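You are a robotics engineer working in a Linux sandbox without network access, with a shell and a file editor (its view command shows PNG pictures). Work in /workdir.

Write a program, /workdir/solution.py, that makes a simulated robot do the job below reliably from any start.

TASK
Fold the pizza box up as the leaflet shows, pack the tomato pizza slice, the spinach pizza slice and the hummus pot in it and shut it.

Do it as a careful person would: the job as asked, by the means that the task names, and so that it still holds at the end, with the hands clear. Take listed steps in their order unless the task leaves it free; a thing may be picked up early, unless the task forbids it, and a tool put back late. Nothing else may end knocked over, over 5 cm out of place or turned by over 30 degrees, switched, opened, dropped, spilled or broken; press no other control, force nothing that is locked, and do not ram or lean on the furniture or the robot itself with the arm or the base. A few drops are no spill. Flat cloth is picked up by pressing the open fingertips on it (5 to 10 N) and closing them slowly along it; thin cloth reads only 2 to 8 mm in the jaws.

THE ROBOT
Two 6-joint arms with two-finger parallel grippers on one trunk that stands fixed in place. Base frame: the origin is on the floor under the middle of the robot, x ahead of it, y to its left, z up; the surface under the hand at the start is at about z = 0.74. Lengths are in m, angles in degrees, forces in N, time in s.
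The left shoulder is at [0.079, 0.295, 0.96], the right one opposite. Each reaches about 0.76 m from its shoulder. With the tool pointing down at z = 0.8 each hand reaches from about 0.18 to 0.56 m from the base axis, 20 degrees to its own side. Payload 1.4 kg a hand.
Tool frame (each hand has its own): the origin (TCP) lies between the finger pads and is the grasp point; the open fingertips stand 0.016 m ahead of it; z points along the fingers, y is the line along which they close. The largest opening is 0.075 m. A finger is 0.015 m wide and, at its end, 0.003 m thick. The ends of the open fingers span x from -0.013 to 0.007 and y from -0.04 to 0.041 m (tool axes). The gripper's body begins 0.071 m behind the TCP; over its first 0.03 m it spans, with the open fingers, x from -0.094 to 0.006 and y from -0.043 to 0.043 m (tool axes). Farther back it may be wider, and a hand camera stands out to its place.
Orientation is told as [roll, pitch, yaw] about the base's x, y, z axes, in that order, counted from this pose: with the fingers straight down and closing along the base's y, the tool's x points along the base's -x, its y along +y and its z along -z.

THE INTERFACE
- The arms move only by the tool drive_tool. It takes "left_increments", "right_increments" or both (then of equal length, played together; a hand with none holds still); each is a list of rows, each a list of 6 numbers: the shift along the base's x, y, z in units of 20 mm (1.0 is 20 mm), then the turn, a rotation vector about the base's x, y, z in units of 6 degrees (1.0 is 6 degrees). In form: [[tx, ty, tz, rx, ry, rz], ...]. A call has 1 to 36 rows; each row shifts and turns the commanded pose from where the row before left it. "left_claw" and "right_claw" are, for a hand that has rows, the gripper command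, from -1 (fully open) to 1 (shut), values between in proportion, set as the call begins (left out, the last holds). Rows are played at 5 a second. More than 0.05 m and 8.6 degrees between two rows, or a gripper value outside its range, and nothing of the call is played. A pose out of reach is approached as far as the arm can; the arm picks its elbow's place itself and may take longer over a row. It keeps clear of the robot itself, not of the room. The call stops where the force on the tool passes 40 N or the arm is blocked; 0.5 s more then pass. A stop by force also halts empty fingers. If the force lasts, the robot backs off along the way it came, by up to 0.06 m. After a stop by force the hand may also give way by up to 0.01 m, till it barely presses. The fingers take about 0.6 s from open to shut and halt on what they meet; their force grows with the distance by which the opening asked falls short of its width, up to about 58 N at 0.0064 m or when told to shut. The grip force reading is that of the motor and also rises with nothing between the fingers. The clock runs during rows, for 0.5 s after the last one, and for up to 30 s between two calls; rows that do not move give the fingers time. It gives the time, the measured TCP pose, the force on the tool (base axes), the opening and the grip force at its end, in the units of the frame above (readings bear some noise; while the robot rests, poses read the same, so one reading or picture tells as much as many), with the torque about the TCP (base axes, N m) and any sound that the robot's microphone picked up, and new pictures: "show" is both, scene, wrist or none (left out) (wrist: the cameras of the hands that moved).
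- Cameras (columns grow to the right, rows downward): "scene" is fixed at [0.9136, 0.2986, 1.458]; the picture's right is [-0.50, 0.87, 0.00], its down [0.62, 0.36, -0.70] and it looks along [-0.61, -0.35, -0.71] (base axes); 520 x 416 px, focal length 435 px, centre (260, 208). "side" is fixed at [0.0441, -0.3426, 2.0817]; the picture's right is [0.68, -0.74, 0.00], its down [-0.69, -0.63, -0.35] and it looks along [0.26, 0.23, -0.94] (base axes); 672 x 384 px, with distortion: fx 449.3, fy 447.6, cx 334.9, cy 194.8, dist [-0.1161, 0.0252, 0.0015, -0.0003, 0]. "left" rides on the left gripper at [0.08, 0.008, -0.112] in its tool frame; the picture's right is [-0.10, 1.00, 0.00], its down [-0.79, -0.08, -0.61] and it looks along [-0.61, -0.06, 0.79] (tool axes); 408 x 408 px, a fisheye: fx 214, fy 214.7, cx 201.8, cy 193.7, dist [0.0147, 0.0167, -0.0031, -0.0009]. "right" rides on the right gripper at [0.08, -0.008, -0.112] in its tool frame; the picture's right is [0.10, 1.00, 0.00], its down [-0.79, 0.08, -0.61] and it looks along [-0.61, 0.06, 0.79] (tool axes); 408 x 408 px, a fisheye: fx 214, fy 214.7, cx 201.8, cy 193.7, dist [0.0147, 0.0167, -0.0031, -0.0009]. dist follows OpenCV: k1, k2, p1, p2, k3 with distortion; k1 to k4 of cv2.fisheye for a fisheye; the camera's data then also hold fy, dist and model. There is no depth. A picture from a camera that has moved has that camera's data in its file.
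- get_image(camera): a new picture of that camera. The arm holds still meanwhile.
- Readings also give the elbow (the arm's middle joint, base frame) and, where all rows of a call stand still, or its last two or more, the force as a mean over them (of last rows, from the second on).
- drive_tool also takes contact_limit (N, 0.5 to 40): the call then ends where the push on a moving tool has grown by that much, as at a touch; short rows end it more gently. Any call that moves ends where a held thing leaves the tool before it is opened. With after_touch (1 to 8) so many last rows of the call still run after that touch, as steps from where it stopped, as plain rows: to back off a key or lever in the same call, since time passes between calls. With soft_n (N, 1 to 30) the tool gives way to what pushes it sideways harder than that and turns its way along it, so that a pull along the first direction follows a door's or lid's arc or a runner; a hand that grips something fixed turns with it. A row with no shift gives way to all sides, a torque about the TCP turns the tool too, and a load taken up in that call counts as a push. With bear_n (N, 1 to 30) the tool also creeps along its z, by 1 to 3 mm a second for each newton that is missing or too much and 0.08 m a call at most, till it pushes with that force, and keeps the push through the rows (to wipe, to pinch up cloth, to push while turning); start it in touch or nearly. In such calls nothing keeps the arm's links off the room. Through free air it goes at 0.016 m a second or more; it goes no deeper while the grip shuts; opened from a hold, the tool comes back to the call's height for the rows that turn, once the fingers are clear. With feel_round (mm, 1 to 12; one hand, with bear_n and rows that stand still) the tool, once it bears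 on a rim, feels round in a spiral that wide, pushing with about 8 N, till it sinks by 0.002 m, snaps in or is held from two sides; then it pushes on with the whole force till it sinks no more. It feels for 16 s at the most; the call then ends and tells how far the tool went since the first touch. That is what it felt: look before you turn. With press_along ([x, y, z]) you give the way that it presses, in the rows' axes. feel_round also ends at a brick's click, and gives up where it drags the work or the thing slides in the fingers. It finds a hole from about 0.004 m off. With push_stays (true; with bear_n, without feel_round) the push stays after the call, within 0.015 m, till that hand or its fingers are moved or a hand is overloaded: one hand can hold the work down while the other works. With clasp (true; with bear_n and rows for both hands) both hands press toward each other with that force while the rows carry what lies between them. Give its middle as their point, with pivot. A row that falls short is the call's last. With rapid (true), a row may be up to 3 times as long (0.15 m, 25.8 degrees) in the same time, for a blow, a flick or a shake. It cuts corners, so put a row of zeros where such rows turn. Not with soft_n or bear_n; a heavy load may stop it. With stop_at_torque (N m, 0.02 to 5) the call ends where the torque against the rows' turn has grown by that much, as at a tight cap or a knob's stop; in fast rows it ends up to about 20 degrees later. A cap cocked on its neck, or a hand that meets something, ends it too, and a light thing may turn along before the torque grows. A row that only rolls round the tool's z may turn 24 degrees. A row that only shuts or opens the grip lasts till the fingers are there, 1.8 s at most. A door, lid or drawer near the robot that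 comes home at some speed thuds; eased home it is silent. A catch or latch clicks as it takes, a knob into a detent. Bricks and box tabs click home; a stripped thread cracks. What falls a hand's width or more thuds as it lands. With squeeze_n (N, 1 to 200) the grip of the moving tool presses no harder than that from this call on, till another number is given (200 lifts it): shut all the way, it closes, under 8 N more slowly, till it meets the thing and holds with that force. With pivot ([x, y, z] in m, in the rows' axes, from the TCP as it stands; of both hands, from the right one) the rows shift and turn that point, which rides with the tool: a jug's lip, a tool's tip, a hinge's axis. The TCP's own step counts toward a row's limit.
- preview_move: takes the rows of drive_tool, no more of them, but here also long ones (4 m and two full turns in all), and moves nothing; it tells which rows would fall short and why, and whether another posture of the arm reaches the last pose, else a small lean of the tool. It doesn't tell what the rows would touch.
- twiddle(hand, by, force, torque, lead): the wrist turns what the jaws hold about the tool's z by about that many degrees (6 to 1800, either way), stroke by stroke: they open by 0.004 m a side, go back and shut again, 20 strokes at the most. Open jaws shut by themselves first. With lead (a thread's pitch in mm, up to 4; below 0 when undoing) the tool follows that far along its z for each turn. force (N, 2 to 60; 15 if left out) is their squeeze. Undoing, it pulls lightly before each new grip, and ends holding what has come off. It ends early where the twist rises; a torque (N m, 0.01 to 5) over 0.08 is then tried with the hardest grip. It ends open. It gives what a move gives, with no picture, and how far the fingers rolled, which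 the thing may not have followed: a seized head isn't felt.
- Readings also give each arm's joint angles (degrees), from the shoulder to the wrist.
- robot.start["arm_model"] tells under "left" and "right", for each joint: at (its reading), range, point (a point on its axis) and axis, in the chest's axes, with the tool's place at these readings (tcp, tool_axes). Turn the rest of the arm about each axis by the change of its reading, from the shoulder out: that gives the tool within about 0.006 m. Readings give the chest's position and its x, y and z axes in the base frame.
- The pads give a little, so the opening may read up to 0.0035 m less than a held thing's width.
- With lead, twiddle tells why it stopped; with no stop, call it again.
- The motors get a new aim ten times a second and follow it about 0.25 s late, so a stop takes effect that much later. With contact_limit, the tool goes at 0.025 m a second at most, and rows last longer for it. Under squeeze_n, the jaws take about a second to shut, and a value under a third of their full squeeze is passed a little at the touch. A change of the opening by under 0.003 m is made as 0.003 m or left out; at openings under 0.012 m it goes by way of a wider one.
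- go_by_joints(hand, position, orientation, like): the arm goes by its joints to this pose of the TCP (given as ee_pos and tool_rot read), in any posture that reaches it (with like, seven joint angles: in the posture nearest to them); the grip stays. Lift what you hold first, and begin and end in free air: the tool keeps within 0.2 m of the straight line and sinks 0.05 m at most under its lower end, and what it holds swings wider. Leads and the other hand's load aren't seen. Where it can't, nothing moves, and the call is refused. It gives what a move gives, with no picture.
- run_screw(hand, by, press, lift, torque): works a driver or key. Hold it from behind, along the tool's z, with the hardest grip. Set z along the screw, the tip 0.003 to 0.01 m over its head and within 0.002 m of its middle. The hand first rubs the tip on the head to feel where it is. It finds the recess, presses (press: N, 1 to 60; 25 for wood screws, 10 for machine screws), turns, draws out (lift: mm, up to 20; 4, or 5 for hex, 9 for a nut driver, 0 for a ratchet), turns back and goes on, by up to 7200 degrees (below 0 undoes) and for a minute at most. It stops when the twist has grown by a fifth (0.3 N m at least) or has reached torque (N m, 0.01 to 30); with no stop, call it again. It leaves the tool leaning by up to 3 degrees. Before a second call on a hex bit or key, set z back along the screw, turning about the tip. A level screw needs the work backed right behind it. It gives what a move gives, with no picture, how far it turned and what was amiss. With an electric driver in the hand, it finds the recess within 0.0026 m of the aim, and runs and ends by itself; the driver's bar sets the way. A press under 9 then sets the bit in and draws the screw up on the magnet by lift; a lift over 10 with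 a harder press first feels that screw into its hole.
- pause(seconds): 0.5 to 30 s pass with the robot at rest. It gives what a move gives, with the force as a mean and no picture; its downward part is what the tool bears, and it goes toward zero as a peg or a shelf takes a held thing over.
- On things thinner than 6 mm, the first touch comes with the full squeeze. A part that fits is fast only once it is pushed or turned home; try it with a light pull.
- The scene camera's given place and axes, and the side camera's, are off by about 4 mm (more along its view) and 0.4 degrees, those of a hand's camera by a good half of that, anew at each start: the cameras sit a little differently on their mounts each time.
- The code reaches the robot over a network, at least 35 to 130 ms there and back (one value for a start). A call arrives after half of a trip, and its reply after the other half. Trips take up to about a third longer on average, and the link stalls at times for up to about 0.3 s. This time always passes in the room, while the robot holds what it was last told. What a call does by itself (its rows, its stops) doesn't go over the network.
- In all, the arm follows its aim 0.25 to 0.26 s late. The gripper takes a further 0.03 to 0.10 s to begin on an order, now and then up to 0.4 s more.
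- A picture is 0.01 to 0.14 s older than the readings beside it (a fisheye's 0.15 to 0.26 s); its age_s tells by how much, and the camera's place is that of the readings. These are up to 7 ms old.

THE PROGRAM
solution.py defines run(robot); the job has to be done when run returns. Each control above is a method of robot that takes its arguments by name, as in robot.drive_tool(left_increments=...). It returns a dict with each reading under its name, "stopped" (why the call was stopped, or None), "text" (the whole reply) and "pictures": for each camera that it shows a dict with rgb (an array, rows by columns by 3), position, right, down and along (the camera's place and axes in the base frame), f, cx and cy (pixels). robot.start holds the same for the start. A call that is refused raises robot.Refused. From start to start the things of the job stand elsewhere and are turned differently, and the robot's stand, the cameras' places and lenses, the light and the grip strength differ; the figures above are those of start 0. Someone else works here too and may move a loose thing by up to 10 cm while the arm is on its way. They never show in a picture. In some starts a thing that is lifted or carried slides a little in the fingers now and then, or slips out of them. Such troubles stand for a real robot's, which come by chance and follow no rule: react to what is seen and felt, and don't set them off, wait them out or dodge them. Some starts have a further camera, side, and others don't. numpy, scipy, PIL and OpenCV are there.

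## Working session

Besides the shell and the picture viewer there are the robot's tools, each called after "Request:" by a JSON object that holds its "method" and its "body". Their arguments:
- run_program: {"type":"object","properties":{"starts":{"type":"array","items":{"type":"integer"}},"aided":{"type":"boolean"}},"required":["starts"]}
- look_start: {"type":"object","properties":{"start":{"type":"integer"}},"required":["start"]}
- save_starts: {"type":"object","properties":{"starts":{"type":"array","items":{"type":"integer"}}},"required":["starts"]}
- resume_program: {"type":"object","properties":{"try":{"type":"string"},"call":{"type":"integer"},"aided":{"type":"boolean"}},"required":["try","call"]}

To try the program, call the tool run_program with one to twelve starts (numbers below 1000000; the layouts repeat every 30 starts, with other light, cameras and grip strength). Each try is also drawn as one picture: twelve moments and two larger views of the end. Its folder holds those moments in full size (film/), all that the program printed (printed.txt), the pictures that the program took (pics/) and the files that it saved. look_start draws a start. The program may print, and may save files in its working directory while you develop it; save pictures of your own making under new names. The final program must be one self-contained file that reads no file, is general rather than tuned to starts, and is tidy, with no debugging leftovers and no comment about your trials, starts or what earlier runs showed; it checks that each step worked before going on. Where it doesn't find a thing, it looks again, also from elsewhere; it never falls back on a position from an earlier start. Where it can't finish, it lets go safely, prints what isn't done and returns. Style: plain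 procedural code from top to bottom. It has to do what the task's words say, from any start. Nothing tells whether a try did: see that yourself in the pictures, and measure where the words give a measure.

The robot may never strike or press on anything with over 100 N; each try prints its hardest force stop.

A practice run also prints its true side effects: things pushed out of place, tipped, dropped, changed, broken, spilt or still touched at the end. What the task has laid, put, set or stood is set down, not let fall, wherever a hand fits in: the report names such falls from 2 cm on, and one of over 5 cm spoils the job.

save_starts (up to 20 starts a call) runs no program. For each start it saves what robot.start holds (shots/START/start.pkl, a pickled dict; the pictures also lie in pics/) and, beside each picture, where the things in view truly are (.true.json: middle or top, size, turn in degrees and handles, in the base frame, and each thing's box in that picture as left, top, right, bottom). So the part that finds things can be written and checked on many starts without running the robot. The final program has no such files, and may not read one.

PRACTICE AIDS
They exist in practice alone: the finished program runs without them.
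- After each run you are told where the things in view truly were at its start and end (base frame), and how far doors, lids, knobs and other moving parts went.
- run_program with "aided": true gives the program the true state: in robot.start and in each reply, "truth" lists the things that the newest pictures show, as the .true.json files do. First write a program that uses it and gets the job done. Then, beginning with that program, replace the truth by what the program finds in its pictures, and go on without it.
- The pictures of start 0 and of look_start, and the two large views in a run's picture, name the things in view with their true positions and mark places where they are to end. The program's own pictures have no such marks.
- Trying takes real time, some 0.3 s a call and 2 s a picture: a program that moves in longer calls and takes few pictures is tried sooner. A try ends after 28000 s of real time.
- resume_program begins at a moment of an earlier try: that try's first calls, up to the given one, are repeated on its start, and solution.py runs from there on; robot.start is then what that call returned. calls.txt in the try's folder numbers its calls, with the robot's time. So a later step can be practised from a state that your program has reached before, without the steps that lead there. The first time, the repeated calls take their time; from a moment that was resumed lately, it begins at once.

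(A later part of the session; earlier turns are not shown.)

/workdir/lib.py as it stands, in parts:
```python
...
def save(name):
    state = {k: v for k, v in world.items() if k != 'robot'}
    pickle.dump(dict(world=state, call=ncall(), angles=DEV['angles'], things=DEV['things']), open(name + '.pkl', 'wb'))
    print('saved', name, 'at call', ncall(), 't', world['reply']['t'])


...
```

Request:
{"method": "run_program", "body": {"starts": [313,314,315,316,317,318,319,320,321,322,323,324]}}

```text
start 313: the program ran to its end; ended at 2276 s after 1118 calls; force stops 0; side effects: none; picture: runs/128_start313/film.png
truly, at the start (base frame, m): pizza box middle [0.488, -0.26, 0.741], turned -171.0 degrees; tomato pizza slice middle [0.54, 0.026, 0.748], turned 126.0 degrees; pizza box inside top [0.488, -0.262, 0.743], turned -171.0 degrees; spinach pizza slice middle [0.686, -0.092, 0.748], turned -175.0 degrees; hummus pot middle [0.653, 0.013, 0.75], turned 77.0 degrees; pizza box right front ear middle [0.356, -0.172, 0.741], turned to -0.0 degrees (shut 90.0, open 0.0); pizza box right side middle [0.373, -0.278, 0.741], turned to 0.0 degrees (shut 90.0, open 0.0); small flame crown middle [0.398, 0.362, 0.75], turned -90.0 degrees; pizza box front wall middle [0.471, -0.155, 0.741], turned to -0.0 degrees (shut 90.0, open 0.0); pizza box wall top middle [0.466, -0.127, 0.741], turned to -0.0 degrees (shut 90.0, open 0.0); pizza box inner wall middle [0.462, -0.1, 0.741], turned to 0.0 degrees (shut 90.0, open 0.0); small enamel disc middle [0.398, 0.29, 0.747], turned -90.0 degrees; pizza box right back ear middle [0.39, -0.383, 0.741], turned to 0.0 degrees (shut 90.0, open 0.0); enamel ring middle [0.508, 0.327, 0.747], turned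 -90.0 degrees; pizza box back wall middle [0.504, -0.365, 0.741], turned to -0.0 degrees (shut 90.0, open 0.0); pizza box left front ear middle [0.585, -0.135, 0.741], turned to -0.0 degrees (shut 90.0, open 0.0)
truly, at the end (base frame, m): pizza box middle [0.421, -0.042, 0.741], turned 178.0 degrees; small enamel disc middle [0.398, 0.29, 0.747], turned -90.0 degrees; small flame crown middle [0.398, 0.362, 0.75], turned -90.0 degrees; pan support middle [0.509, 0.194, 0.781], turned 90.0 degrees; pizza box back wall middle [0.418, -0.125, 0.766], turned to 87.4 degrees (shut 90.0, open 0.0); pizza box wall top middle [0.424, 0.036, 0.79], turned to 91.7 degrees (shut 90.0, open 0.0); pan support middle [0.553, 0.194, 0.781], turned 90.0 degrees; pizza box right lid wing middle [0.335, -0.043, 0.771], turned to 95.0 degrees (shut 90.0, open 0.0); enamel ring middle [0.508, 0.327, 0.747], turned -90.0 degrees; pizza box front wall middle [0.424, 0.039, 0.766], turned to 89.4 degrees (shut 90.0, open 0.0); pizza box right side middle [0.329, -0.039, 0.766], turned to 89.6 degrees (shut 90.0, open 0.0); pizza box inner wall middle [0.424, 0.032, 0.766], turned to 87.4 degrees (shut 90.0, open 0.0); pizza box lid flap middle [0.423, 0.028, 0.77], turned to 86.8 degrees (shut 90.0, open 0.0); pizza box lid middle [0.421, -0.05, 0.79], turned to 92.8 degrees (shut 90.0, open 0.0); pan support middle [0.597, 0.194, 0.781], turned 90.0 degrees; drying block middle [0.575, 0.208, 0.752], turned -90.0 degrees
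truly, parts that move: pizza box right front ear turns from 90 (shut) to 0 (open) degrees: -0 at the start, -66.9 to 160.9 on the way, 89.6 at the end; pizza box right side turns from 90 (shut) to 0 (open) degrees: 0 at the start, 0 to 157.8 on the way, 89.6 at the end; pizza box front wall turns from 90 (shut) to 0 (open) degrees: -0 at the start, -3.1 to 90.6 on the way, 89.4 at the end; pizza box wall top turns from 90 (shut) to 0 (open) degrees: -0 at the start, -4.4 to 98 on the way, 91.7 at the end; pizza box inner wall turns from 90 (shut) to 0 (open) degrees: 0 at the start, 0 to 109.2 on the way, 87.4 at the end; pizza box right back ear turns from 90 (shut) to 0 (open) degrees: 0 at the start, -66.9 to 160.8 on the way, 89.4 at the end; pizza box back wall turns from 90 (shut) to 0 (open) degrees: -0 at the start, -1.2 to 90.5 on the way, 87.4 at the end; pizza box left front ear turns from 90 (shut) to 0 (open) degrees: -0 at the start, -21.6 to 154.6 on the way, 89.6 at the end

start 314: the program ran to its end; ended at 1520 s after 773 calls; force stops 0; side effects: none; picture: runs/128_start314/film.png
truly, at the start (base frame, m): pizza box middle [0.429, -0.143, 0.741], turned 141.0 degrees; tomato pizza slice middle [0.331, 0.203, 0.748], turned 167.0 degrees; pizza box inside top [0.428, -0.145, 0.743], turned 141.0 degrees; spinach pizza slice middle [0.458, 0.129, 0.748], turned -101.0 degrees; hummus pot middle [0.589, 0.051, 0.75], turned 6.0 degrees; pizza box back wall middle [0.363, -0.226, 0.741], turned to -0.0 degrees (shut 90.0, open 0.0); burner body middle [0.463, 0.58, 0.788], turned -90.0 degrees; pizza box right back ear middle [0.272, -0.153, 0.741], turned to 0.0 degrees (shut 90.0, open 0.0); small flame crown middle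 [0.298, 0.412, 0.75], turned -90.0 degrees; pizza box right side middle [0.338, -0.071, 0.741], turned to 0.0 degrees (shut 90.0, open 0.0); pizza box lid middle [0.299, -0.305, 0.741], turned to 0.0 degrees (shut 90.0, open 0.0); pizza box right lid wing middle [0.215, -0.241, 0.741], turned to 0.0 degrees (shut 90.0, open 0.0); pizza box left back ear middle [0.453, -0.298, 0.741], turned to 0.0 degrees (shut 90.0, open 0.0); enamel ring middle [0.408, 0.377, 0.747], turned -90.0 degrees; small enamel disc middle [0.298, 0.34, 0.747], turned -90.0 degrees; pizza box left side middle [0.52, -0.216, 0.741], turned to 0.0 degrees (shut 90.0, open 0.0)
truly, at the end (base frame, m): pan support middle [0.409, 0.244, 0.781], turned 90.0 degrees; pan support middle [0.453, 0.244, 0.781], turned 90.0 degrees; small enamel disc middle [0.298, 0.34, 0.747], turned -90.0 degrees; pan support middle [0.497, 0.244, 0.781], turned 90.0 degrees; small flame crown middle [0.298, 0.412, 0.75], turned -90.0 degrees; pizza box wall top middle [0.377, 0.051, 0.79], turned to 93.3 degrees (shut 90.0, open 0.0); pizza box back wall middle [0.396, -0.109, 0.766], turned to 87.6 degrees (shut 90.0, open 0.0); enamel ring middle [0.408, 0.377, 0.747], turned -90.0 degrees; drying block middle [0.475, 0.258, 0.752], turned -90.0 degrees; pizza box front wall middle [0.376, 0.055, 0.766], turned to 89.4 degrees (shut 90.0, open 0.0); pizza box inner wall middle [0.377, 0.047, 0.766], turned to 85.9 degrees (shut 90.0, open 0.0); pan support middle [0.541, 0.244, 0.781], turned 90.0 degrees; pizza box lid flap middle [0.378, 0.043, 0.764], turned to 84.8 degrees (shut 90.0, open 0.0); pizza box right lid wing middle [0.3, -0.042, 0.768], turned to 89.2 degrees (shut 90.0, open 0.0); pizza box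 right side middle [0.295, -0.038, 0.766], turned to 89.7 degrees (shut 90.0, open 0.0); pizza box lid middle [0.387, -0.034, 0.787], turned to 94.8 degrees (shut 90.0, open 0.0)
truly, parts that move: pizza box back wall turns from 90 (shut) to 0 (open) degrees: -0 at the start, -1.2 to 90.5 on the way, 87.6 at the end; pizza box right back ear turns from 90 (shut) to 0 (open) degrees: 0 at the start, -62.5 to 160.8 on the way, 89.4 at the end; pizza box right side turns from 90 (shut) to 0 (open) degrees: 0 at the start, 0 to 156.4 on the way, 89.7 at the end; pizza box lid turns from 90 (shut) to 0 (open) degrees: 0 at the start, -0.3 to 94.8 on the way, 94.8 at the end; pizza box right lid wing turns from 90 (shut) to 0 (open) degrees: 0 at the start, 0 to 160.3 on the way, 89.2 at the end; pizza box left back ear turns from 90 (shut) to 0 (open) degrees: 0 at the start, -39 to 160.1 on the way, 89.4 at the end; pizza box left side turns from 90 (shut) to 0 (open) degrees: 0 at the start, 0 to 149.6 on the way, 89.7 at the end; pizza box lid flap turns from 90 (shut) to 0 (open) degrees: 0 at the start, 0 to 107.8 on the way, 84.8 at the end

start 315: the program ran to its end; ended at 1442 s after 739 calls; force stops 0; side effects: none; picture: runs/128_start315/film.png
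truly, at the start (base frame, m): pizza box middle [0.363, -0.054, 0.741], turned -165.0 degrees; tomato pizza slice middle [0.342, 0.187, 0.748], turned -78.0 degrees; pizza box inside top [0.363, -0.056, 0.743], turned -165.0 degrees; spinach pizza slice middle [0.25, 0.279, 0.748], turned -95.0 degrees; hummus pot middle [0.462, 0.172, 0.75], turned -90.0 degrees; pan support middle [0.359, 0.294, 0.781], turned 90.0 degrees; pan support middle [0.403, 0.294, 0.781], turned 90.0 degrees; pizza box right side middle [0.25, -0.084, 0.741], turned to 0.0 degrees (shut 90.0, open 0.0); pan support middle [0.447, 0.294, 0.781], turned 90.0 degrees; pizza box right front ear middle [0.223, 0.02, 0.741], turned to -0.0 degrees (shut 90.0, open 0.0); pizza box front wall middle [0.336, 0.048, 0.741], turned to -0.0 degrees (shut 90.0, open 0.0); pizza box right back ear middle [0.277, -0.186, 0.741], turned to 0.0 degrees (shut 90.0, open 0.0); drying block middle [0.425, 0.308, 0.752], turned -90.0 degrees; pan support middle [0.491, 0.294, 0.781], turned 90.0 degrees; pizza box wall top middle [0.329, 0.075, 0.741], turned to -0.0 degrees (shut 90.0, open 0.0); pizza box back wall middle [0.39, -0.157, 0.741], turned to -0.0 degrees (shut 90.0, open 0.0)
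truly, at the end (base frame, m): pizza box inside top [0.386, -0.027, 0.743], turned -174.0 degrees; pan support middle [0.359, 0.294, 0.781], turned 90.0 degrees; pan support middle [0.403, 0.294, 0.781], turned 90.0 degrees; pan support middle [0.447, 0.294, 0.781], turned 90.0 degrees; drying block middle [0.425, 0.308, 0.752], turned -90.0 degrees; small enamel disc middle [0.248, 0.39, 0.747], turned -90.0 degrees; pan support middle [0.491, 0.294, 0.781], turned 90.0 degrees; pizza box wall top middle [0.377, 0.052, 0.79], turned to 92.5 degrees (shut 90.0, open 0.0); pizza box back wall middle [0.395, -0.108, 0.766], turned to 87.6 degrees (shut 90.0, open 0.0); enamel ring middle [0.358, 0.427, 0.747], turned -90.0 degrees; pizza box front wall middle [0.377, 0.056, 0.766], turned to 89.4 degrees (shut 90.0, open 0.0); pizza box inner wall middle [0.378, 0.049, 0.766], turned to 86.7 degrees (shut 90.0, open 0.0); pizza box lid flap middle [0.378, 0.044, 0.764], turned to 84.8 degrees (shut 90.0, open 0.0); small flame crown middle [0.248, 0.462, 0.75], turned -90.0 degrees; pizza box right lid wing middle [0.301, -0.04, 0.768], turned to 91.4 degrees (shut 90.0, open 0.0); pizza box lid middle [0.387, -0.033, 0.787], turned to 94.9 degrees (shut 90.0, open 0.0)
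truly, parts that move: pizza box right side turns from 90 (shut) to 0 (open) degrees: 0 at the start, 0 to 149 on the way, 89.7 at the end; pizza box right front ear turns from 90 (shut) to 0 (open) degrees: -0 at the start, -37.4 to 160.4 on the way, 89.6 at the end; pizza box front wall turns from 90 (shut) to 0 (open) degrees: -0 at the start, -3.8 to 90.9 on the way, 89.4 at the end; pizza box right back ear turns from 90 (shut) to 0 (open) degrees: 0 at the start, -37.4 to 161 on the way, 89.4 at the end; pizza box wall top turns from 90 (shut) to 0 (open) degrees: -0 at the start, -4 to 96.6 on the way, 92.5 at the end; pizza box back wall turns from 90 (shut) to 0 (open) degrees: -0 at the start, -1.2 to 90.5 on the way, 87.6 at the end; pizza box right lid wing turns from 90 (shut) to 0 (open) degrees: 0 at the start, 0 to 161.7 on the way, 91.4 at the end; pizza box lid turns from 90 (shut) to 0 (open) degrees: 0 at the start, -0.4 to 94.9 on the way, 94.9 at the end

start 316: the program ran to its end; ended at 1501 s after 752 calls; force stops 0; side effects: none; picture: runs/128_start316/film.png
truly, at the start (base frame, m): pizza box middle [0.474, -0.191, 0.741], turned 172.0 degrees; tomato pizza slice middle [0.316, 0.094, 0.748], turned 41.0 degrees; pizza box inside top [0.474, -0.192, 0.743], turned 172.0 degrees; spinach pizza slice middle [0.451, 0.049, 0.748], turned -80.0 degrees; hummus pot middle [0.309, 0.248, 0.75], turned 3.0 degrees; pizza box right side middle [0.359, -0.173, 0.741], turned to 0.0 degrees (shut 90.0, open 0.0); pizza box right back ear middle [0.343, -0.278, 0.741], turned to 0.0 degrees (shut 90.0, open 0.0); pizza box right front ear middle [0.375, -0.067, 0.741], turned to -0.0 degrees (shut 90.0, open 0.0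); pizza box back wall middle [0.458, -0.296, 0.741], turned to -0.0 degrees (shut 90.0, open 0.0); pizza box right lid wing middle [0.338, -0.383, 0.741], turned to 0.0 degrees (shut 90.0, open 0.0); pizza box front wall middle [0.489, -0.085, 0.741], turned to -0.0 degrees (shut 90.0, open 0.0); pizza box wall top middle [0.494, -0.058, 0.741], turned to -0.0 degrees (shut 90.0, open 0.0); pizza box lid middle [0.443, -0.396, 0.741], turned to 0.0 degrees (shut 90.0, open 0.0); pizza box inner wall middle [0.498, -0.031, 0.741], turned to 0.0 degrees (shut 90.0, open 0.0); pan support middle [0.409, 0.244, 0.781], turned 90.0 degrees; pizza box left side middle [0.589, -0.208, 0.741], turned to 0.0 degrees (shut 90.0, open 0.0)
truly, at the end (base frame, m): pizza box middle [0.39, -0.027, 0.741], turned -173.0 degrees; pan support middle [0.409, 0.244, 0.781], turned 90.0 degrees; pan support middle [0.453, 0.244, 0.781], turned 90.0 degrees; small enamel disc middle [0.298, 0.34, 0.747], turned -90.0 degrees; pan support middle [0.497, 0.244, 0.781], turned 90.0 degrees; pizza box back wall middle [0.4, -0.109, 0.766], turned to 87.6 degrees (shut 90.0, open 0.0); small flame crown middle [0.298, 0.412, 0.75], turned -90.0 degrees; enamel ring middle [0.408, 0.377, 0.747], turned -90.0 degrees; pizza box wall top middle [0.38, 0.051, 0.79], turned to 91.2 degrees (shut 90.0, open 0.0); drying block middle [0.475, 0.258, 0.752], turned -90.0 degrees; pizza box front wall middle [0.379, 0.054, 0.766], turned to 89.4 degrees (shut 90.0, open 0.0); pizza box inner wall middle [0.38, 0.047, 0.766], turned to 87.9 degrees (shut 90.0, open 0.0); pan support middle [0.541, 0.244, 0.781], turned 90.0 degrees; pizza box right lid wing middle [0.304, -0.043, 0.768], turned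 to 91.8 degrees (shut 90.0, open 0.0); pizza box lid flap middle [0.381, 0.043, 0.764], turned to 84.8 degrees (shut 90.0, open 0.0); pizza box right side middle [0.299, -0.039, 0.766], turned to 89.7 degrees (shut 90.0, open 0.0)
truly, parts that move: pizza box right side turns from 90 (shut) to 0 (open) degrees: 0 at the start, 0 to 144.5 on the way, 89.7 at the end; pizza box right back ear turns from 90 (shut) to 0 (open) degrees: 0 at the start, -22.6 to 160.3 on the way, 89.4 at the end; pizza box right front ear turns from 90 (shut) to 0 (open) degrees: -0 at the start, -22.7 to 160.8 on the way, 89.6 at the end; pizza box back wall turns from 90 (shut) to 0 (open) degrees: -0 at the start, -1.2 to 90.5 on the way, 87.6 at the end; pizza box right lid wing turns from 90 (shut) to 0 (open) degrees: 0 at the start, 0 to 165.5 on the way, 91.8 at the end; pizza box front wall turns from 90 (shut) to 0 (open) degrees: -0 at the start, -3.6 to 91 on the way, 89.4 at the end; pizza box wall top turns from 90 (shut) to 0 (open) degrees: -0 at the start, -4.1 to 101 on the way, 91.2 at the end; pizza box lid turns from 90 (shut) to 0 (open) degrees: 0 at the start, -0.6 to 94.8 on the way, 94.8 at the end

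start 317: the program ran to its end; ended at 1389 s after 738 calls; force stops 0; side effects: none; picture: runs/128_start317/film.png
truly, at the start (base frame, m): pizza box middle [0.4, -0.163, 0.741], turned -171.0 degrees; tomato pizza slice middle [0.333, 0.171, 0.748], turned 178.0 degrees; pizza box inside top [0.4, -0.165, 0.743], turned -171.0 degrees; spinach pizza slice middle [0.435, 0.13, 0.748], turned -134.0 degrees; hummus pot middle [0.595, 0.078, 0.75], turned 25.0 degrees; pizza box right side middle [0.285, -0.181, 0.741], turned to 0.0 degrees (shut 90.0, open 0.0); pizza box right back ear middle [0.302, -0.285, 0.741], turned to 0.0 degrees (shut 90.0, open 0.0); pizza box back wall middle [0.416, -0.268, 0.741], turned to -0.0 degrees (shut 90.0, open 0.0); pizza box right front ear middle [0.269, -0.075, 0.741], turned to -0.0 degrees (shut 90.0, open 0.0); pizza box front wall middle [0.384, -0.058, 0.741], turned to -0.0 degrees (shut 90.0, open 0.0); small flame crown middle [0.298, 0.412, 0.75], turned -90.0 degrees; pizza box wall top middle [0.38, -0.03, 0.741], turned to -0.0 degrees (shut 90.0, open 0.0); pizza box left side middle [0.515, -0.145, 0.741], turned to 0.0 degrees (shut 90.0, open 0.0); pizza box right lid wing middle [0.327, -0.387, 0.741], turned to 0.0 degrees (shut 90.0, open 0.0); pizza box lid middle [0.432, -0.368, 0.741], turned to 0.0 degrees (shut 90.0, open 0.0); small enamel disc middle [0.298, 0.34, 0.747], turned -90.0 degrees
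truly, at the end (base frame, m): pan support middle [0.409, 0.244, 0.781], turned 90.0 degrees; pan support middle [0.453, 0.244, 0.781], turned 90.0 degrees; small enamel disc middle [0.298, 0.34, 0.747], turned -90.0 degrees; pan support middle [0.497, 0.244, 0.781], turned 90.0 degrees; pizza box back wall middle [0.388, -0.129, 0.766], turned to 87.6 degrees (shut 90.0, open 0.0); small flame crown middle [0.298, 0.412, 0.75], turned -90.0 degrees; enamel ring middle [0.408, 0.377, 0.747], turned -90.0 degrees; drying block middle [0.475, 0.258, 0.752], turned -90.0 degrees; pizza box wall top middle [0.372, 0.031, 0.79], turned to 93.8 degrees (shut 90.0, open 0.0); pan support middle [0.541, 0.244, 0.781], turned 90.0 degrees; pizza box front wall middle [0.371, 0.034, 0.766], turned to 89.4 degrees (shut 90.0, open 0.0); pizza box right lid wing middle [0.294, -0.061, 0.768], turned to 91.8 degrees (shut 90.0, open 0.0); pizza box inner wall middle [0.372, 0.027, 0.766], turned to 85.4 degrees (shut 90.0, open 0.0); pizza box lid middle [0.38, -0.054, 0.787], turned to 94.8 degrees (shut 90.0, open 0.0); pizza box right side middle [0.289, -0.056, 0.766], turned to 89.7 degrees (shut 90.0, open 0.0); pizza box lid flap middle [0.373, 0.023, 0.764], turned to 84.9 degrees (shut 90.0, open 0.0)
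truly, parts that move: pizza box right side turns from 90 (shut) to 0 (open) degrees: 0 at the start, 0 to 158.1 on the way, 89.7 at the end; pizza box right back ear turns from 90 (shut) to 0 (open) degrees: 0 at the start, -69 to 160.5 on the way, 89.4 at the end; pizza box back wall turns from 90 (shut) to 0 (open) degrees: -0 at the start, -1.2 to 90.5 on the way, 87.6 at the end; pizza box right front ear turns from 90 (shut) to 0 (open) degrees: -0 at the start, -69.1 to 160.9 on the way, 89.6 at the end; pizza box front wall turns from 90 (shut) to 0 (open) degrees: -0 at the start, -2.9 to 90.6 on the way, 89.4 at the end; pizza box wall top turns from 90 (shut) to 0 (open) degrees: -0 at the start, -4.1 to 101.2 on the way, 93.8 at the end; pizza box left side turns from 90 (shut) to 0 (open) degrees: 0 at the start, 0 to 146.9 on the way, 89.7 at the end; pizza box right lid wing turns from 90 (shut) to 0 (open) degrees: 0 at the start, 0 to 168 on the way, 91.8 at the end

start 318: the program ran to its end; ended at 1748 s after 936 calls; force stops 1, the hardest at 40 N; side effects: none; picture: runs/128_start318/film.png
truly, at the start (base frame, m): pizza box middle [0.464, -0.076, 0.741], turned 169.0 degrees; tomato pizza slice middle [0.352, 0.223, 0.748], turned 156.0 degrees; pizza box inside top [0.463, -0.078, 0.743], turned 169.0 degrees; spinach pizza slice middle [0.751, 0.155, 0.748], turned -111.0 degrees; hummus pot middle [0.64, 0.117, 0.75], turned -96.0 degrees; pizza box right back ear middle [0.329, -0.157, 0.741], turned to 0.0 degrees (shut 90.0, open 0.0); pizza box right side middle [0.35, -0.053, 0.741], turned to 0.0 degrees (shut 90.0, open 0.0); pan support middle [0.459, 0.244, 0.781], turned 90.0 degrees; pan support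 middle [0.503, 0.244, 0.781], turned 90.0 degrees; pizza box right lid wing middle [0.318, -0.261, 0.741], turned to 0.0 degrees (shut 90.0, open 0.0); pizza box back wall middle [0.443, -0.18, 0.741], turned to -0.0 degrees (shut 90.0, open 0.0); small enamel disc middle [0.348, 0.34, 0.747], turned -90.0 degrees; pizza box right front ear middle [0.371, 0.052, 0.741], turned to -0.0 degrees (shut 90.0, open 0.0); pan support middle [0.547, 0.244, 0.781], turned 90.0 degrees; pizza box lid middle [0.423, -0.279, 0.741], turned to 0.0 degrees (shut 90.0, open 0.0); drying block middle [0.525, 0.258, 0.752], turned -90.0 degrees
truly, at the end (base frame, m): pizza box middle [0.368, -0.04, 0.741], turned -175.0 degrees; pizza box inside top [0.368, -0.041, 0.743], turned -175.0 degrees; pan support middle [0.459, 0.244, 0.781], turned 90.0 degrees; small enamel disc middle [0.348, 0.34, 0.747], turned -90.0 degrees; pan support middle [0.503, 0.244, 0.781], turned 90.0 degrees; pizza box back wall middle [0.376, -0.122, 0.766], turned to 87.5 degrees (shut 90.0, open 0.0); pizza box wall top middle [0.361, 0.039, 0.79], turned to 92.9 degrees (shut 90.0, open 0.0); small flame crown middle [0.348, 0.412, 0.75], turned -90.0 degrees; pizza box front wall middle [0.36, 0.042, 0.766], turned to 89.4 degrees (shut 90.0, open 0.0); pizza box inner wall middle [0.361, 0.035, 0.766], turned to 86.2 degrees (shut 90.0, open 0.0); enamel ring middle [0.458, 0.377, 0.747], turned -90.0 degrees; pizza box lid flap middle [0.361, 0.03, 0.766], turned to 85.6 degrees (shut 90.0, open 0.0); pan support middle [0.547, 0.244, 0.781], turned 90.0 degrees; pizza box right lid wing middle [0.282, -0.052, 0.769], turned to 90.7 degrees (shut 90.0, open 0.0); pizza box lid middle [0.369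, -0.047, 0.788], turned to 94.1 degrees (shut 90.0, open 0.0); pizza box right side middle [0.277, -0.048, 0.766], turned to 89.6 degrees (shut 90.0, open 0.0)
truly, parts that move: pizza box right back ear turns from 90 (shut) to 0 (open) degrees: 0 at the start, -51.5 to 160.2 on the way, 89.4 at the end; pizza box right side turns from 90 (shut) to 0 (open) degrees: 0 at the start, 0 to 153 on the way, 89.6 at the end; pizza box right lid wing turns from 90 (shut) to 0 (open) degrees: 0 at the start, 0 to 161.3 on the way, 90.7 at the end; pizza box back wall turns from 90 (shut) to 0 (open) degrees: -0 at the start, -1.2 to 90.5 on the way, 87.5 at the end; pizza box right front ear turns from 90 (shut) to 0 (open) degrees: -0 at the start, -51.5 to 160.9 on the way, 89.6 at the end; pizza box lid turns from 90 (shut) to 0 (open) degrees: 0 at the start, -0.5 to 94.3 on the way, 94.1 at the end; pizza box lid flap turns from 90 (shut) to 0 (open) degrees: 0 at the start, 0 to 115.8 on the way, 85.6 at the end; pizza box inner wall turns from 90 (shut) to 0 (open) degrees: 0 at the start, -0.3 to 109.8 on the way, 86.2 at the end

start 319: the program ran to its end; ended at 1749 s after 840 calls; force stops 0; side effects: none; picture: runs/128_start319/film.png
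truly, at the start (base frame, m): pizza box middle [0.503, -0.166, 0.741], turned 180.0 degrees; tomato pizza slice middle [0.398, 0.042, 0.748], turned 162.0 degrees; pizza box inside top [0.503, -0.168, 0.743], turned 180.0 degrees; spinach pizza slice middle [0.504, 0.083, 0.748], turned -33.0 degrees; hummus pot middle [0.64, 0.05, 0.75], turned 13.0 degrees; pizza box right back ear middle [0.387, -0.271, 0.741], turned to 0.0 degrees (shut 90.0, open 0.0); pizza box right side middle [0.387, -0.165, 0.741], turned to 0.0 degrees (shut 90.0, open 0.0); pizza box right lid wing middle [0.396, -0.376, 0.741], turned to 0.0 degrees (shut 90.0, open 0.0); pizza box back wall middle [0.503, -0.272, 0.741], turned to -0.0 degrees (shut 90.0, open 0.0); pizza box right front ear middle [0.388, -0.058, 0.741], turned to -0.0 degrees (shut 90.0, open 0.0); pan support middle [0.509, 0.194, 0.781], turned 90.0 degrees; pizza box lid middle [0.502, -0.373, 0.741], turned to 0.0 degrees (shut 90.0, open 0.0); pizza box inner wall middle [0.504, -0.005, 0.741], turned to 0.0 degrees (shut 90.0, open 0.0); small enamel disc middle [0.398, 0.29, 0.747], turned -90.0 degrees; pan support middle [0.553, 0.194, 0.781], turned 90.0 degrees; pizza box wall top middle [0.504, -0.032, 0.741], turned to -0.0 degrees (shut 90.0, open 0.0)
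truly, at the end (base frame, m): small enamel disc middle [0.398, 0.29, 0.747], turned -90.0 degrees; small flame crown middle [0.398, 0.362, 0.75], turned -90.0 degrees; pan support middle [0.509, 0.194, 0.781], turned 90.0 degrees; pizza box back wall middle [0.415, -0.126, 0.766], turned to 87.5 degrees (shut 90.0, open 0.0); pizza box wall top middle [0.405, 0.035, 0.79], turned to 90.9 degrees (shut 90.0, open 0.0); pizza box front wall middle [0.405, 0.038, 0.766], turned to 89.4 degrees (shut 90.0, open 0.0); pan support middle [0.553, 0.194, 0.781], turned 90.0 degrees; pizza box right lid wing middle [0.323, -0.053, 0.769], turned to 89.5 degrees (shut 90.0, open 0.0); pizza box inner wall middle [0.405, 0.031, 0.766], turned to 88.3 degrees (shut 90.0, open 0.0); enamel ring middle [0.508, 0.327, 0.747], turned -90.0 degrees; pizza box right side middle [0.318, -0.049, 0.766], turned to 89.6 degrees (shut 90.0, open 0.0); pizza box lid flap middle [0.405, 0.027, 0.765], turned to 85.2 degrees (shut 90.0, open 0.0); pizza box lid middle [0.41, -0.05, 0.788], turned to 94.5 degrees (shut 90.0, open 0.0); pan support middle [0.597, 0.194, 0.781], turned 90.0 degrees; drying block middle [0.575, 0.208, 0.752], turned -90.0 degrees; pizza box left side middle [0.501, -0.037, 0.766], turned to 89.6 degrees (shut 90.0, open 0.0)
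truly, parts that move: pizza box right back ear turns from 90 (shut) to 0 (open) degrees: 0 at the start, -50.8 to 161 on the way, 89.4 at the end; pizza box right side turns from 90 (shut) to 0 (open) degrees: 0 at the start, 0 to 152.8 on the way, 89.6 at the end; pizza box right lid wing turns from 90 (shut) to 0 (open) degrees: 0 at the start, 0 to 161.9 on the way, 89.5 at the end; pizza box back wall turns from 90 (shut) to 0 (open) degrees: -0 at the start, -1.2 to 90.5 on the way, 87.5 at the end; pizza box right front ear turns from 90 (shut) to 0 (open) degrees: -0 at the start, -50.9 to 160.6 on the way, 89.6 at the end; pizza box lid turns from 90 (shut) to 0 (open) degrees: 0 at the start, -0.3 to 94.5 on the way, 94.5 at the end; pizza box inner wall turns from 90 (shut) to 0 (open) degrees: 0 at the start, 0 to 110.1 on the way, 88.3 at the end; pizza box wall top turns from 90 (shut) to 0 (open) degrees: -0 at the start, -4.1 to 101.5 on the way, 90.9 at the end

start 320: the program ran to its end; ended at 1444 s after 758 calls; force stops 0; side effects: none; picture: runs/128_start320/film.png
truly, at the start (base frame, m): pizza box middle [0.453, -0.101, 0.741], turned -173.0 degrees; tomato pizza slice middle [0.373, 0.178, 0.748], turned -4.0 degrees; pizza box inside top [0.453, -0.103, 0.743], turned -173.0 degrees; spinach pizza slice middle [0.525, 0.131, 0.748], turned -103.0 degrees; hummus pot middle [0.601, 0.21, 0.75], turned -94.0 degrees; pan support middle [0.459, 0.294, 0.781], turned 90.0 degrees; pan support middle [0.503, 0.294, 0.781], turned 90.0 degrees; pan support middle [0.547, 0.294, 0.781], turned 90.0 degrees; pizza box right side middle [0.338, -0.116, 0.741], turned to 0.0 degrees (shut 90.0, open 0.0); small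 enamel disc middle [0.348, 0.39, 0.747], turned -90.0 degrees; pizza box right front ear middle [0.324, -0.009, 0.741], turned to -0.0 degrees (shut 90.0, open 0.0); drying block middle [0.525, 0.308, 0.752], turned -90.0 degrees; pizza box inner wall middle [0.433, 0.059, 0.741], turned to 0.0 degrees (shut 90.0, open 0.0); pan support middle [0.591, 0.294, 0.781], turned 90.0 degrees; pizza box right back ear middle [0.351, -0.221, 0.741], turned to 0.0 degrees (shut 90.0, open 0.0); pizza box wall top middle [0.436, 0.032, 0.741], turned to -0.0 degrees (shut 90.0, open 0.0)
truly, at the end (base frame, m): pizza box inside top [0.383, -0.054, 0.743], turned -177.0 degrees; pan support middle [0.459, 0.294, 0.781], turned 90.0 degrees; small enamel disc middle [0.348, 0.39, 0.747], turned -90.0 degrees; pizza box back wall middle [0.387, -0.135, 0.766], turned to 87.6 degrees (shut 90.0, open 0.0); pan support middle [0.503, 0.294, 0.781], turned 90.0 degrees; pizza box wall top middle [0.378, 0.026, 0.791], turned to 90.3 degrees (shut 90.0, open 0.0); pizza box right lid wing middle [0.296, -0.061, 0.768], turned to 91.4 degrees (shut 90.0, open 0.0); pizza box lid middle [0.383, -0.059, 0.787], turned to 94.9 degrees (shut 90.0, open 0.0); pizza box front wall middle [0.378, 0.03, 0.766], turned to 89.4 degrees (shut 90.0, open 0.0); pizza box right side middle [0.291, -0.057, 0.766], turned to 89.6 degrees (shut 90.0, open 0.0); pan support middle [0.547, 0.295, 0.781], turned 89.0 degrees; pizza box inner wall middle [0.378, 0.023, 0.766], turned to 88.9 degrees (shut 90.0, open 0.0); small flame crown middle [0.348, 0.462, 0.75], turned -90.0 degrees; pizza box lid flap middle [0.379, 0.018, 0.764], turned to 84.8 degrees (shut 90.0, open 0.0); drying block middle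 [0.525, 0.308, 0.752], turned -90.0 degrees; enamel ring middle [0.458, 0.427, 0.747], turned -90.0 degrees
truly, parts that move: pizza box right side turns from 90 (shut) to 0 (open) degrees: 0 at the start, 0 to 157.7 on the way, 89.6 at the end; pizza box right front ear turns from 90 (shut) to 0 (open) degrees: -0 at the start, -66.9 to 161.1 on the way, 89.6 at the end; pizza box inner wall turns from 90 (shut) to 0 (open) degrees: 0 at the start, 0 to 110.1 on the way, 88.9 at the end; pizza box right back ear turns from 90 (shut) to 0 (open) degrees: 0 at the start, -66.9 to 161.1 on the way, 89.5 at the end; pizza box wall top turns from 90 (shut) to 0 (open) degrees: -0 at the start, -4.2 to 98.2 on the way, 90.3 at the end; pizza box right lid wing turns from 90 (shut) to 0 (open) degrees: 0 at the start, 0 to 165.6 on the way, 91.4 at the end; pizza box back wall turns from 90 (shut) to 0 (open) degrees: -0 at the start, -1.2 to 90.5 on the way, 87.6 at the end; pizza box lid turns from 90 (shut) to 0 (open) degrees: 0 at the start, -0.4 to 94.9 on the way, 94.9 at the end

start 321: the program ran to its end; ended at 1559 s after 808 calls; force stops 0; side effects: none; picture: runs/128_start321/film.png
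truly, at the start (base frame, m): pizza box middle [0.339, -0.117, 0.741], turned 166.0 degrees; tomato pizza slice middle [0.302, 0.148, 0.748], turned -65.0 degrees; pizza box inside top [0.339, -0.119, 0.743], turned 166.0 degrees; spinach pizza slice middle [0.447, 0.133, 0.748], turned 21.0 degrees; hummus pot middle [0.57, 0.214, 0.75], turned 96.0 degrees; pizza box right side middle [0.226, -0.089, 0.741], turned to 0.0 degrees (shut 90.0, open 0.0); pizza box back wall middle [0.314, -0.22, 0.741], turned to -0.0 degrees (shut 90.0, open 0.0); small flame crown middle [0.248, 0.412, 0.75], turned -90.0 degrees; pizza box right back ear middle [0.201, -0.192, 0.741], turned to 0.0 degrees (shut 90.0, open 0.0); pizza box front wall middle [0.364, -0.014, 0.741], turned to -0.0 degrees (shut 90.0, open 0.0); pizza box right front ear middle [0.252, 0.015, 0.741], turned to -0.0 degrees (shut 90.0, open 0.0); pizza box wall top middle [0.371, 0.013, 0.741], turned to -0.0 degrees (shut 90.0, open 0.0); pizza box left side middle [0.452, -0.145, 0.741], turned to 0.0 degrees (shut 90.0, open 0.0); small enamel disc middle [0.248, 0.34, 0.747], turned -90.0 degrees; enamel ring middle [0.358, 0.377, 0.747], turned -90.0 degrees; burner body middle [0.413, 0.58, 0.788], turned -90.0 degrees
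truly, at the end (base frame, m): pan support middle [0.361, 0.244, 0.781], turned 90.0 degrees; pan support middle [0.403, 0.244, 0.781], turned 90.0 degrees; pan support middle [0.447, 0.244, 0.781], turned 90.0 degrees; small enamel disc middle [0.248, 0.34, 0.747], turned -90.0 degrees; drying block middle [0.425, 0.258, 0.752], turned -90.0 degrees; enamel ring middle [0.358, 0.377, 0.747], turned -90.0 degrees; pan support middle [0.49, 0.245, 0.782], turned 87.0 degrees; pizza box wall top middle [0.364, 0.048, 0.79], turned to 94.0 degrees (shut 90.0, open 0.0); small flame crown middle [0.248, 0.412, 0.75], turned -90.0 degrees; pizza box back wall middle [0.38, -0.112, 0.766], turned to 87.6 degrees (shut 90.0, open 0.0); pizza box front wall middle [0.364, 0.052, 0.766], turned to 89.4 degrees (shut 90.0, open 0.0); pizza box inner wall middle [0.364, 0.044, 0.766], turned to 85.1 degrees (shut 90.0, open 0.0); pizza box lid flap middle [0.365, 0.04, 0.764], turned to 84.7 degrees (shut 90.0, open 0.0); pizza box right lid wing middle [0.285, -0.043, 0.768], turned to 88.9 degrees (shut 90.0, open 0.0); pizza box lid middle [0.372, -0.037, 0.787], turned to 94.9 degrees (shut 90.0, open 0.0); pizza box right side middle [0.28, -0.039, 0.766], turned to 89.7 degrees (shut 90.0, open 0.0)
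truly, parts that move: pizza box right side turns from 90 (shut) to 0 (open) degrees: 0 at the start, 0 to 155 on the way, 89.7 at the end; pizza box back wall turns from 90 (shut) to 0 (open) degrees: -0 at the start, -1.2 to 90.5 on the way, 87.6 at the end; pizza box right back ear turns from 90 (shut) to 0 (open) degrees: 0 at the start, -58.7 to 160.7 on the way, 89.4 at the end; pizza box front wall turns from 90 (shut) to 0 (open) degrees: -0 at the start, -2.5 to 90.6 on the way, 89.4 at the end; pizza box right front ear turns from 90 (shut) to 0 (open) degrees: -0 at the start, -58.7 to 161.1 on the way, 89.6 at the end; pizza box wall top turns from 90 (shut) to 0 (open) degrees: -0 at the start, -4.1 to 98.2 on the way, 94 at the end; pizza box left side turns from 90 (shut) to 0 (open) degrees: 0 at the start, 0 to 148.2 on the way, 89.7 at the end; pizza box lid turns from 90 (shut) to 0 (open) degrees: 0 at the start, -0.4 to 94.9 on the way, 94.9 at the end

start 322: the program ran to its end; ended at 1641 s after 877 calls; force stops 0; side effects: none; picture: runs/128_start322/film.png
truly, at the start (base frame, m): pizza box middle [0.411, 0.02, 0.741], turned 173.0 degrees; tomato pizza slice middle [0.315, 0.29, 0.748], turned -130.0 degrees; pizza box inside top [0.411, 0.019, 0.743], turned 173.0 degrees; spinach pizza slice middle [0.534, 0.253, 0.748], turned -93.0 degrees; hummus pot middle [0.688, 0.189, 0.75], turned -28.0 degrees; pan support middle [0.409, 0.344, 0.781], turned 90.0 degrees; pan support middle [0.453, 0.344, 0.781], turned 90.0 degrees; pizza box right side middle [0.296, 0.035, 0.741], turned to 0.0 degrees (shut 90.0, open 0.0); pizza box right back ear middle [0.283, -0.07, 0.741], turned to 0.0 degrees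 (shut 90.0, open 0.0); pan support middle [0.497, 0.344, 0.781], turned 90.0 degrees; drying block middle [0.475, 0.358, 0.752], turned -90.0 degrees; small enamel disc middle [0.298, 0.44, 0.747], turned -90.0 degrees; pan support middle [0.541, 0.344, 0.781], turned 90.0 degrees; pizza box back wall middle [0.398, -0.085, 0.741], turned to -0.0 degrees (shut 90.0, open 0.0); pizza box right front ear middle [0.31, 0.142, 0.741], turned to -0.0 degrees (shut 90.0, open 0.0); pizza box inner wall middle [0.432, 0.181, 0.741], turned to 0.0 degrees (shut 90.0, open 0.0)
truly, at the end (base frame, m): pizza box middle [0.385, -0.042, 0.741], turned -174.0 degrees; pizza box inside top [0.385, -0.043, 0.743], turned -174.0 degrees; pan support middle [0.409, 0.344, 0.781], turned 90.0 degrees; pan support middle [0.453, 0.344, 0.781], turned 90.0 degrees; pizza box back wall middle [0.393, -0.124, 0.766], turned to 87.6 degrees (shut 90.0, open 0.0); pizza box wall top middle [0.377, 0.037, 0.791], turned to 89.2 degrees (shut 90.0, open 0.0); pan support middle [0.497, 0.344, 0.781], turned 90.0 degrees; pizza box front wall middle [0.377, 0.04, 0.766], turned to 89.4 degrees (shut 90.0, open 0.0); small enamel disc middle [0.298, 0.44, 0.747], turned -90.0 degrees; pizza box inner wall middle [0.377, 0.033, 0.766], turned to 90.0 degrees (shut 90.0, open 0.0); drying block middle [0.475, 0.358, 0.752], turned -90.0 degrees; pizza box lid flap middle [0.378, 0.028, 0.764], turned to 84.9 degrees (shut 90.0, open 0.0); pizza box right lid wing middle [0.3, -0.055, 0.768], turned to 94.0 degrees (shut 90.0, open 0.0); pizza box right side middle [0.294, -0.051, 0.766], turned to 89.6 degrees (shut 90.0, open 0.0); pizza box lid middle [0.385, -0.049, 0.787], turned to 94.8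 degrees (shut 90.0, open 0.0); pan support middle [0.541, 0.344, 0.781], turned 91.0 degrees
truly, parts that move: pizza box right side turns from 90 (shut) to 0 (open) degrees: 0 at the start, 0 to 156.6 on the way, 89.6 at the end; pizza box right back ear turns from 90 (shut) to 0 (open) degrees: 0 at the start, -63.2 to 160.6 on the way, 89.5 at the end; pizza box back wall turns from 90 (shut) to 0 (open) degrees: -0 at the start, -1.2 to 90.5 on the way, 87.6 at the end; pizza box right front ear turns from 90 (shut) to 0 (open) degrees: -0 at the start, -63.2 to 160.7 on the way, 89.6 at the end; pizza box inner wall turns from 90 (shut) to 0 (open) degrees: 0 at the start, 0 to 110.6 on the way, 90 at the end; pizza box lid flap turns from 90 (shut) to 0 (open) degrees: 0 at the start, 0 to 111.2 on the way, 84.9 at the end; pizza box right lid wing turns from 90 (shut) to 0 (open) degrees: 0 at the start, 0 to 165.1 on the way, 94 at the end; pizza box lid turns from 90 (shut) to 0 (open) degrees: 0 at the start, -0.5 to 94.8 on the way, 94.8 at the end

start 323: the program ran to its end; ended at 1860 s after 874 calls; force stops 0; side effects: none; picture: runs/128_start323/film.png
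truly, at the start (base frame, m): pizza box middle [0.428, -0.204, 0.741], turned 156.0 degrees; tomato pizza slice middle [0.379, 0.079, 0.748], turned -173.0 degrees; pizza box inside top [0.428, -0.206, 0.743], turned 156.0 degrees; spinach pizza slice middle [0.566, 0.077, 0.748], turned 176.0 degrees; hummus pot middle [0.717, 0.188, 0.75], turned -47.0 degrees; pizza box right side middle [0.322, -0.158, 0.741], turned to 0.0 degrees (shut 90.0, open 0.0); pizza box right back ear middle [0.28, -0.255, 0.741], turned to 0.0 degrees (shut 90.0, open 0.0); pizza box right front ear middle [0.365, -0.06, 0.741], turned to -0.0 degrees (shut 90.0, open 0.0); burner body middle [0.513, 0.53, 0.788], turned -90.0 degrees; small flame crown middle [0.348, 0.362, 0.75], turned -90.0 degrees; pizza box back wall middle [0.386, -0.302, 0.741], turned to -0.0 degrees (shut 90.0, open 0.0); pizza box front wall middle [0.471, -0.107, 0.741], turned to -0.0 degrees (shut 90.0, open 0.0); pizza box wall top middle [0.482, -0.082, 0.741], turned to -0.0 degrees (shut 90.0, open 0.0); pizza box inner wall middle [0.493, -0.056, 0.741], turned to -0.0 degrees (shut 90.0, open 0.0); enamel ring middle [0.458, 0.327, 0.747], turned -90.0 degrees; small enamel disc middle [0.348, 0.29, 0.747], turned -90.0 degrees
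truly, at the end (base frame, m): small enamel disc middle [0.348, 0.29, 0.747], turned -90.0 degrees; pan support middle [0.459, 0.194, 0.781], turned 90.0 degrees; small flame crown middle [0.348, 0.362, 0.75], turned -90.0 degrees; pan support middle [0.503, 0.194, 0.781], turned 89.0 degrees; pizza box back wall middle [0.38, -0.126, 0.766], turned to 87.5 degrees (shut 90.0, open 0.0); pizza box wall top middle [0.373, 0.035, 0.79], turned to 91.2 degrees (shut 90.0, open 0.0); enamel ring middle [0.458, 0.327, 0.747], turned -90.0 degrees; pizza box front wall middle [0.373, 0.039, 0.766], turned to 89.4 degrees (shut 90.0, open 0.0); pizza box inner wall middle [0.373, 0.031, 0.766], turned to 87.9 degrees (shut 90.0, open 0.0); pan support middle [0.546, 0.195, 0.782], turned 88.0 degrees; pizza box lid flap middle [0.373, 0.027, 0.765], turned to 85.1 degrees (shut 90.0, open 0.0); pizza box right lid wing middle [0.29, -0.052, 0.769], turned to 90.6 degrees (shut 90.0, open 0.0); pizza box lid middle [0.377, -0.05, 0.788], turned to 94.6 degrees (shut 90.0, open 0.0); drying block middle [0.525, 0.208, 0.752], turned -90.0 degrees; pizza box right side middle [0.285, -0.047, 0.766], turned to 89.7 degrees (shut 90.0, open 0.0); pan support middle [0.591, 0.194, 0.781], turned 90.0 degrees
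truly, parts that move: pizza box right side turns from 90 (shut) to 0 (open) degrees: 0 at the start, 0 to 158.3 on the way, 89.7 at the end; pizza box right back ear turns from 90 (shut) to 0 (open) degrees: 0 at the start, -69.6 to 160.6 on the way, 89.4 at the end; pizza box right front ear turns from 90 (shut) to 0 (open) degrees: -0 at the start, -69.6 to 160.6 on the way, 89.6 at the end; pizza box back wall turns from 90 (shut) to 0 (open) degrees: -0 at the start, -1.2 to 90.5 on the way, 87.5 at the end; pizza box front wall turns from 90 (shut) to 0 (open) degrees: -0 at the start, -2.9 to 90.6 on the way, 89.4 at the end; pizza box wall top turns from 90 (shut) to 0 (open) degrees: -0 at the start, -4.4 to 97.5 on the way, 91.2 at the end; pizza box inner wall turns from 90 (shut) to 0 (open) degrees: -0 at the start, -0.1 to 109.8 on the way, 87.9 at the end; pizza box right lid wing turns from 90 (shut) to 0 (open) degrees: 0 at the start, 0 to 163.4 on the way, 90.6 at the end

start 324: the program ran to its end; ended at 2052 s after 1023 calls; force stops 0; side effects: none; picture: runs/128_start324/film.png
truly, at the start (base frame, m): pizza box middle [0.509, -0.148, 0.741], turned 153.0 degrees; tomato pizza slice middle [0.4, 0.105, 0.748], turned 125.0 degrees; pizza box inside top [0.509, -0.149, 0.743], turned 153.0 degrees; spinach pizza slice middle [0.59, 0.11, 0.748], turned -100.0 degrees; hummus pot middle [0.741, 0.125, 0.75], turned 15.0 degrees; pizza box right back ear middle [0.358, -0.19, 0.741], turned to 0.0 degrees (shut 90.0, open 0.0); pizza box right lid wing middle [0.32, -0.288, 0.741], turned to 0.0 degrees (shut 90.0, open 0.0); pizza box right side middle [0.406, -0.095, 0.741], turned to 0.0 degrees (shut 90.0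, open 0.0); small flame crown middle [0.398, 0.362, 0.75], turned -90.0 degrees; pizza box back wall middle [0.461, -0.242, 0.741], turned to -0.0 degrees (shut 90.0, open 0.0); small enamel disc middle [0.398, 0.29, 0.747], turned -90.0 degrees; pizza box lid middle [0.416, -0.333, 0.741], turned to 0.0 degrees (shut 90.0, open 0.0); pizza box right front ear middle [0.454, 0.001, 0.741], turned to -0.0 degrees (shut 90.0, open 0.0); burner body middle [0.563, 0.53, 0.788], turned -90.0 degrees; enamel ring middle [0.508, 0.327, 0.747], turned -90.0 degrees; pizza box lid flap middle [0.372, -0.419, 0.741], turned to 0.0 degrees (shut 90.0, open 0.0)
truly, at the end (base frame, m): small enamel disc middle [0.398, 0.29, 0.747], turned -90.0 degrees; small flame crown middle [0.398, 0.362, 0.75], turned -90.0 degrees; pizza box back wall middle [0.414, -0.124, 0.766], turned to 87.6 degrees (shut 90.0, open 0.0); pan support middle [0.509, 0.194, 0.781], turned 90.0 degrees; pizza box wall top middle [0.414, 0.037, 0.79], turned to 93.6 degrees (shut 90.0, open 0.0); pizza box right lid wing middle [0.329, -0.046, 0.768], turned to 94.3 degrees (shut 90.0, open 0.0); pizza box right side middle [0.323, -0.042, 0.766], turned to 89.7 degrees (shut 90.0, open 0.0); pizza box lid middle [0.414, -0.049, 0.787], turned to 94.8 degrees (shut 90.0, open 0.0); pizza box front wall middle [0.414, 0.04, 0.766], turned to 89.4 degrees (shut 90.0, open 0.0); pan support middle [0.55, 0.194, 0.781], turned 90.0 degrees; enamel ring middle [0.508, 0.327, 0.747], turned -90.0 degrees; pizza box inner wall middle [0.414, 0.033, 0.766], turned to 85.6 degrees (shut 90.0, open 0.0); pizza box lid flap middle [0.414, 0.029, 0.764], turned to 84.9 degrees (shut 90.0, open 0.0); pan support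 middle [0.597, 0.194, 0.781], turned 90.0 degrees; drying block middle [0.575, 0.208, 0.752], turned -90.0 degrees; pizza box left side middle [0.506, -0.042, 0.766], turned to 89.7 degrees (shut 90.0, open 0.0)
truly, parts that move: pizza box right back ear turns from 90 (shut) to 0 (open) degrees: 0 at the start, -41.8 to 160.4 on the way, 89.4 at the end; pizza box right lid wing turns from 90 (shut) to 0 (open) degrees: 0 at the start, 0 to 165.2 on the way, 94.3 at the end; pizza box right side turns from 90 (shut) to 0 (open) degrees: 0 at the start, 0 to 150.1 on the way, 89.7 at the end; pizza box back wall turns from 90 (shut) to 0 (open) degrees: -0 at the start, -1.2 to 90.5 on the way, 87.6 at the end; pizza box lid turns from 90 (shut) to 0 (open) degrees: 0 at the start, -0.6 to 94.8 on the way, 94.8 at the end; pizza box right front ear turns from 90 (shut) to 0 (open) degrees: -0 at the start, -41.8 to 160.3 on the way, 89.6 at the end; pizza box lid flap turns from 90 (shut) to 0 (open) degrees: 0 at the start, 0 to 109.9 on the way, 84.9 at the end; pizza box left lid wing turns from 90 (shut) to 0 (open) degrees: 0 at the start, 0 to 166.3 on the way, 92.7 at the end
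```

```bash
cd /workdir && cmp solution.py tmp/final128.py && echo same; for d in runs/128_start*; do echo -n "${d: -3}:$(wc -c < $d/printed.txt) "; done; cat > tmp/mont.py <<'E'
import glob,os,sys
from PIL import Image, ImageDraw
key=lambda f:int(os.path.basename(f).split('_')[0])
ds=sorted(glob.glob(f'runs/{sys.argv[1]}_start*'))
M=Image.new('RGB',(306*6,306*((len(ds)+2)//3)))
for i,d in enumerate(ds):
    fs=sorted(glob.glob(d+'/pics/*_left.png'),key=key)
    for j,f in enumerate((fs[-5],fs[-1])):
        im=Image.open(f).convert('RGB').resize((306,306)); ImageDraw.Draw(im).text((4,4),d[-3:],fill=(255,255,0))
        M.paste(im,((2*(i%3)+j)*306,(i//3)*306))
M.save('tmp/m.png')
E
python3 tmp/mont.py 128
```

```text
same
313:0 314:0 315:0 316:0 317:0 318:0 319:0 320:0 321:0 322:0 323:0 324:0 
```

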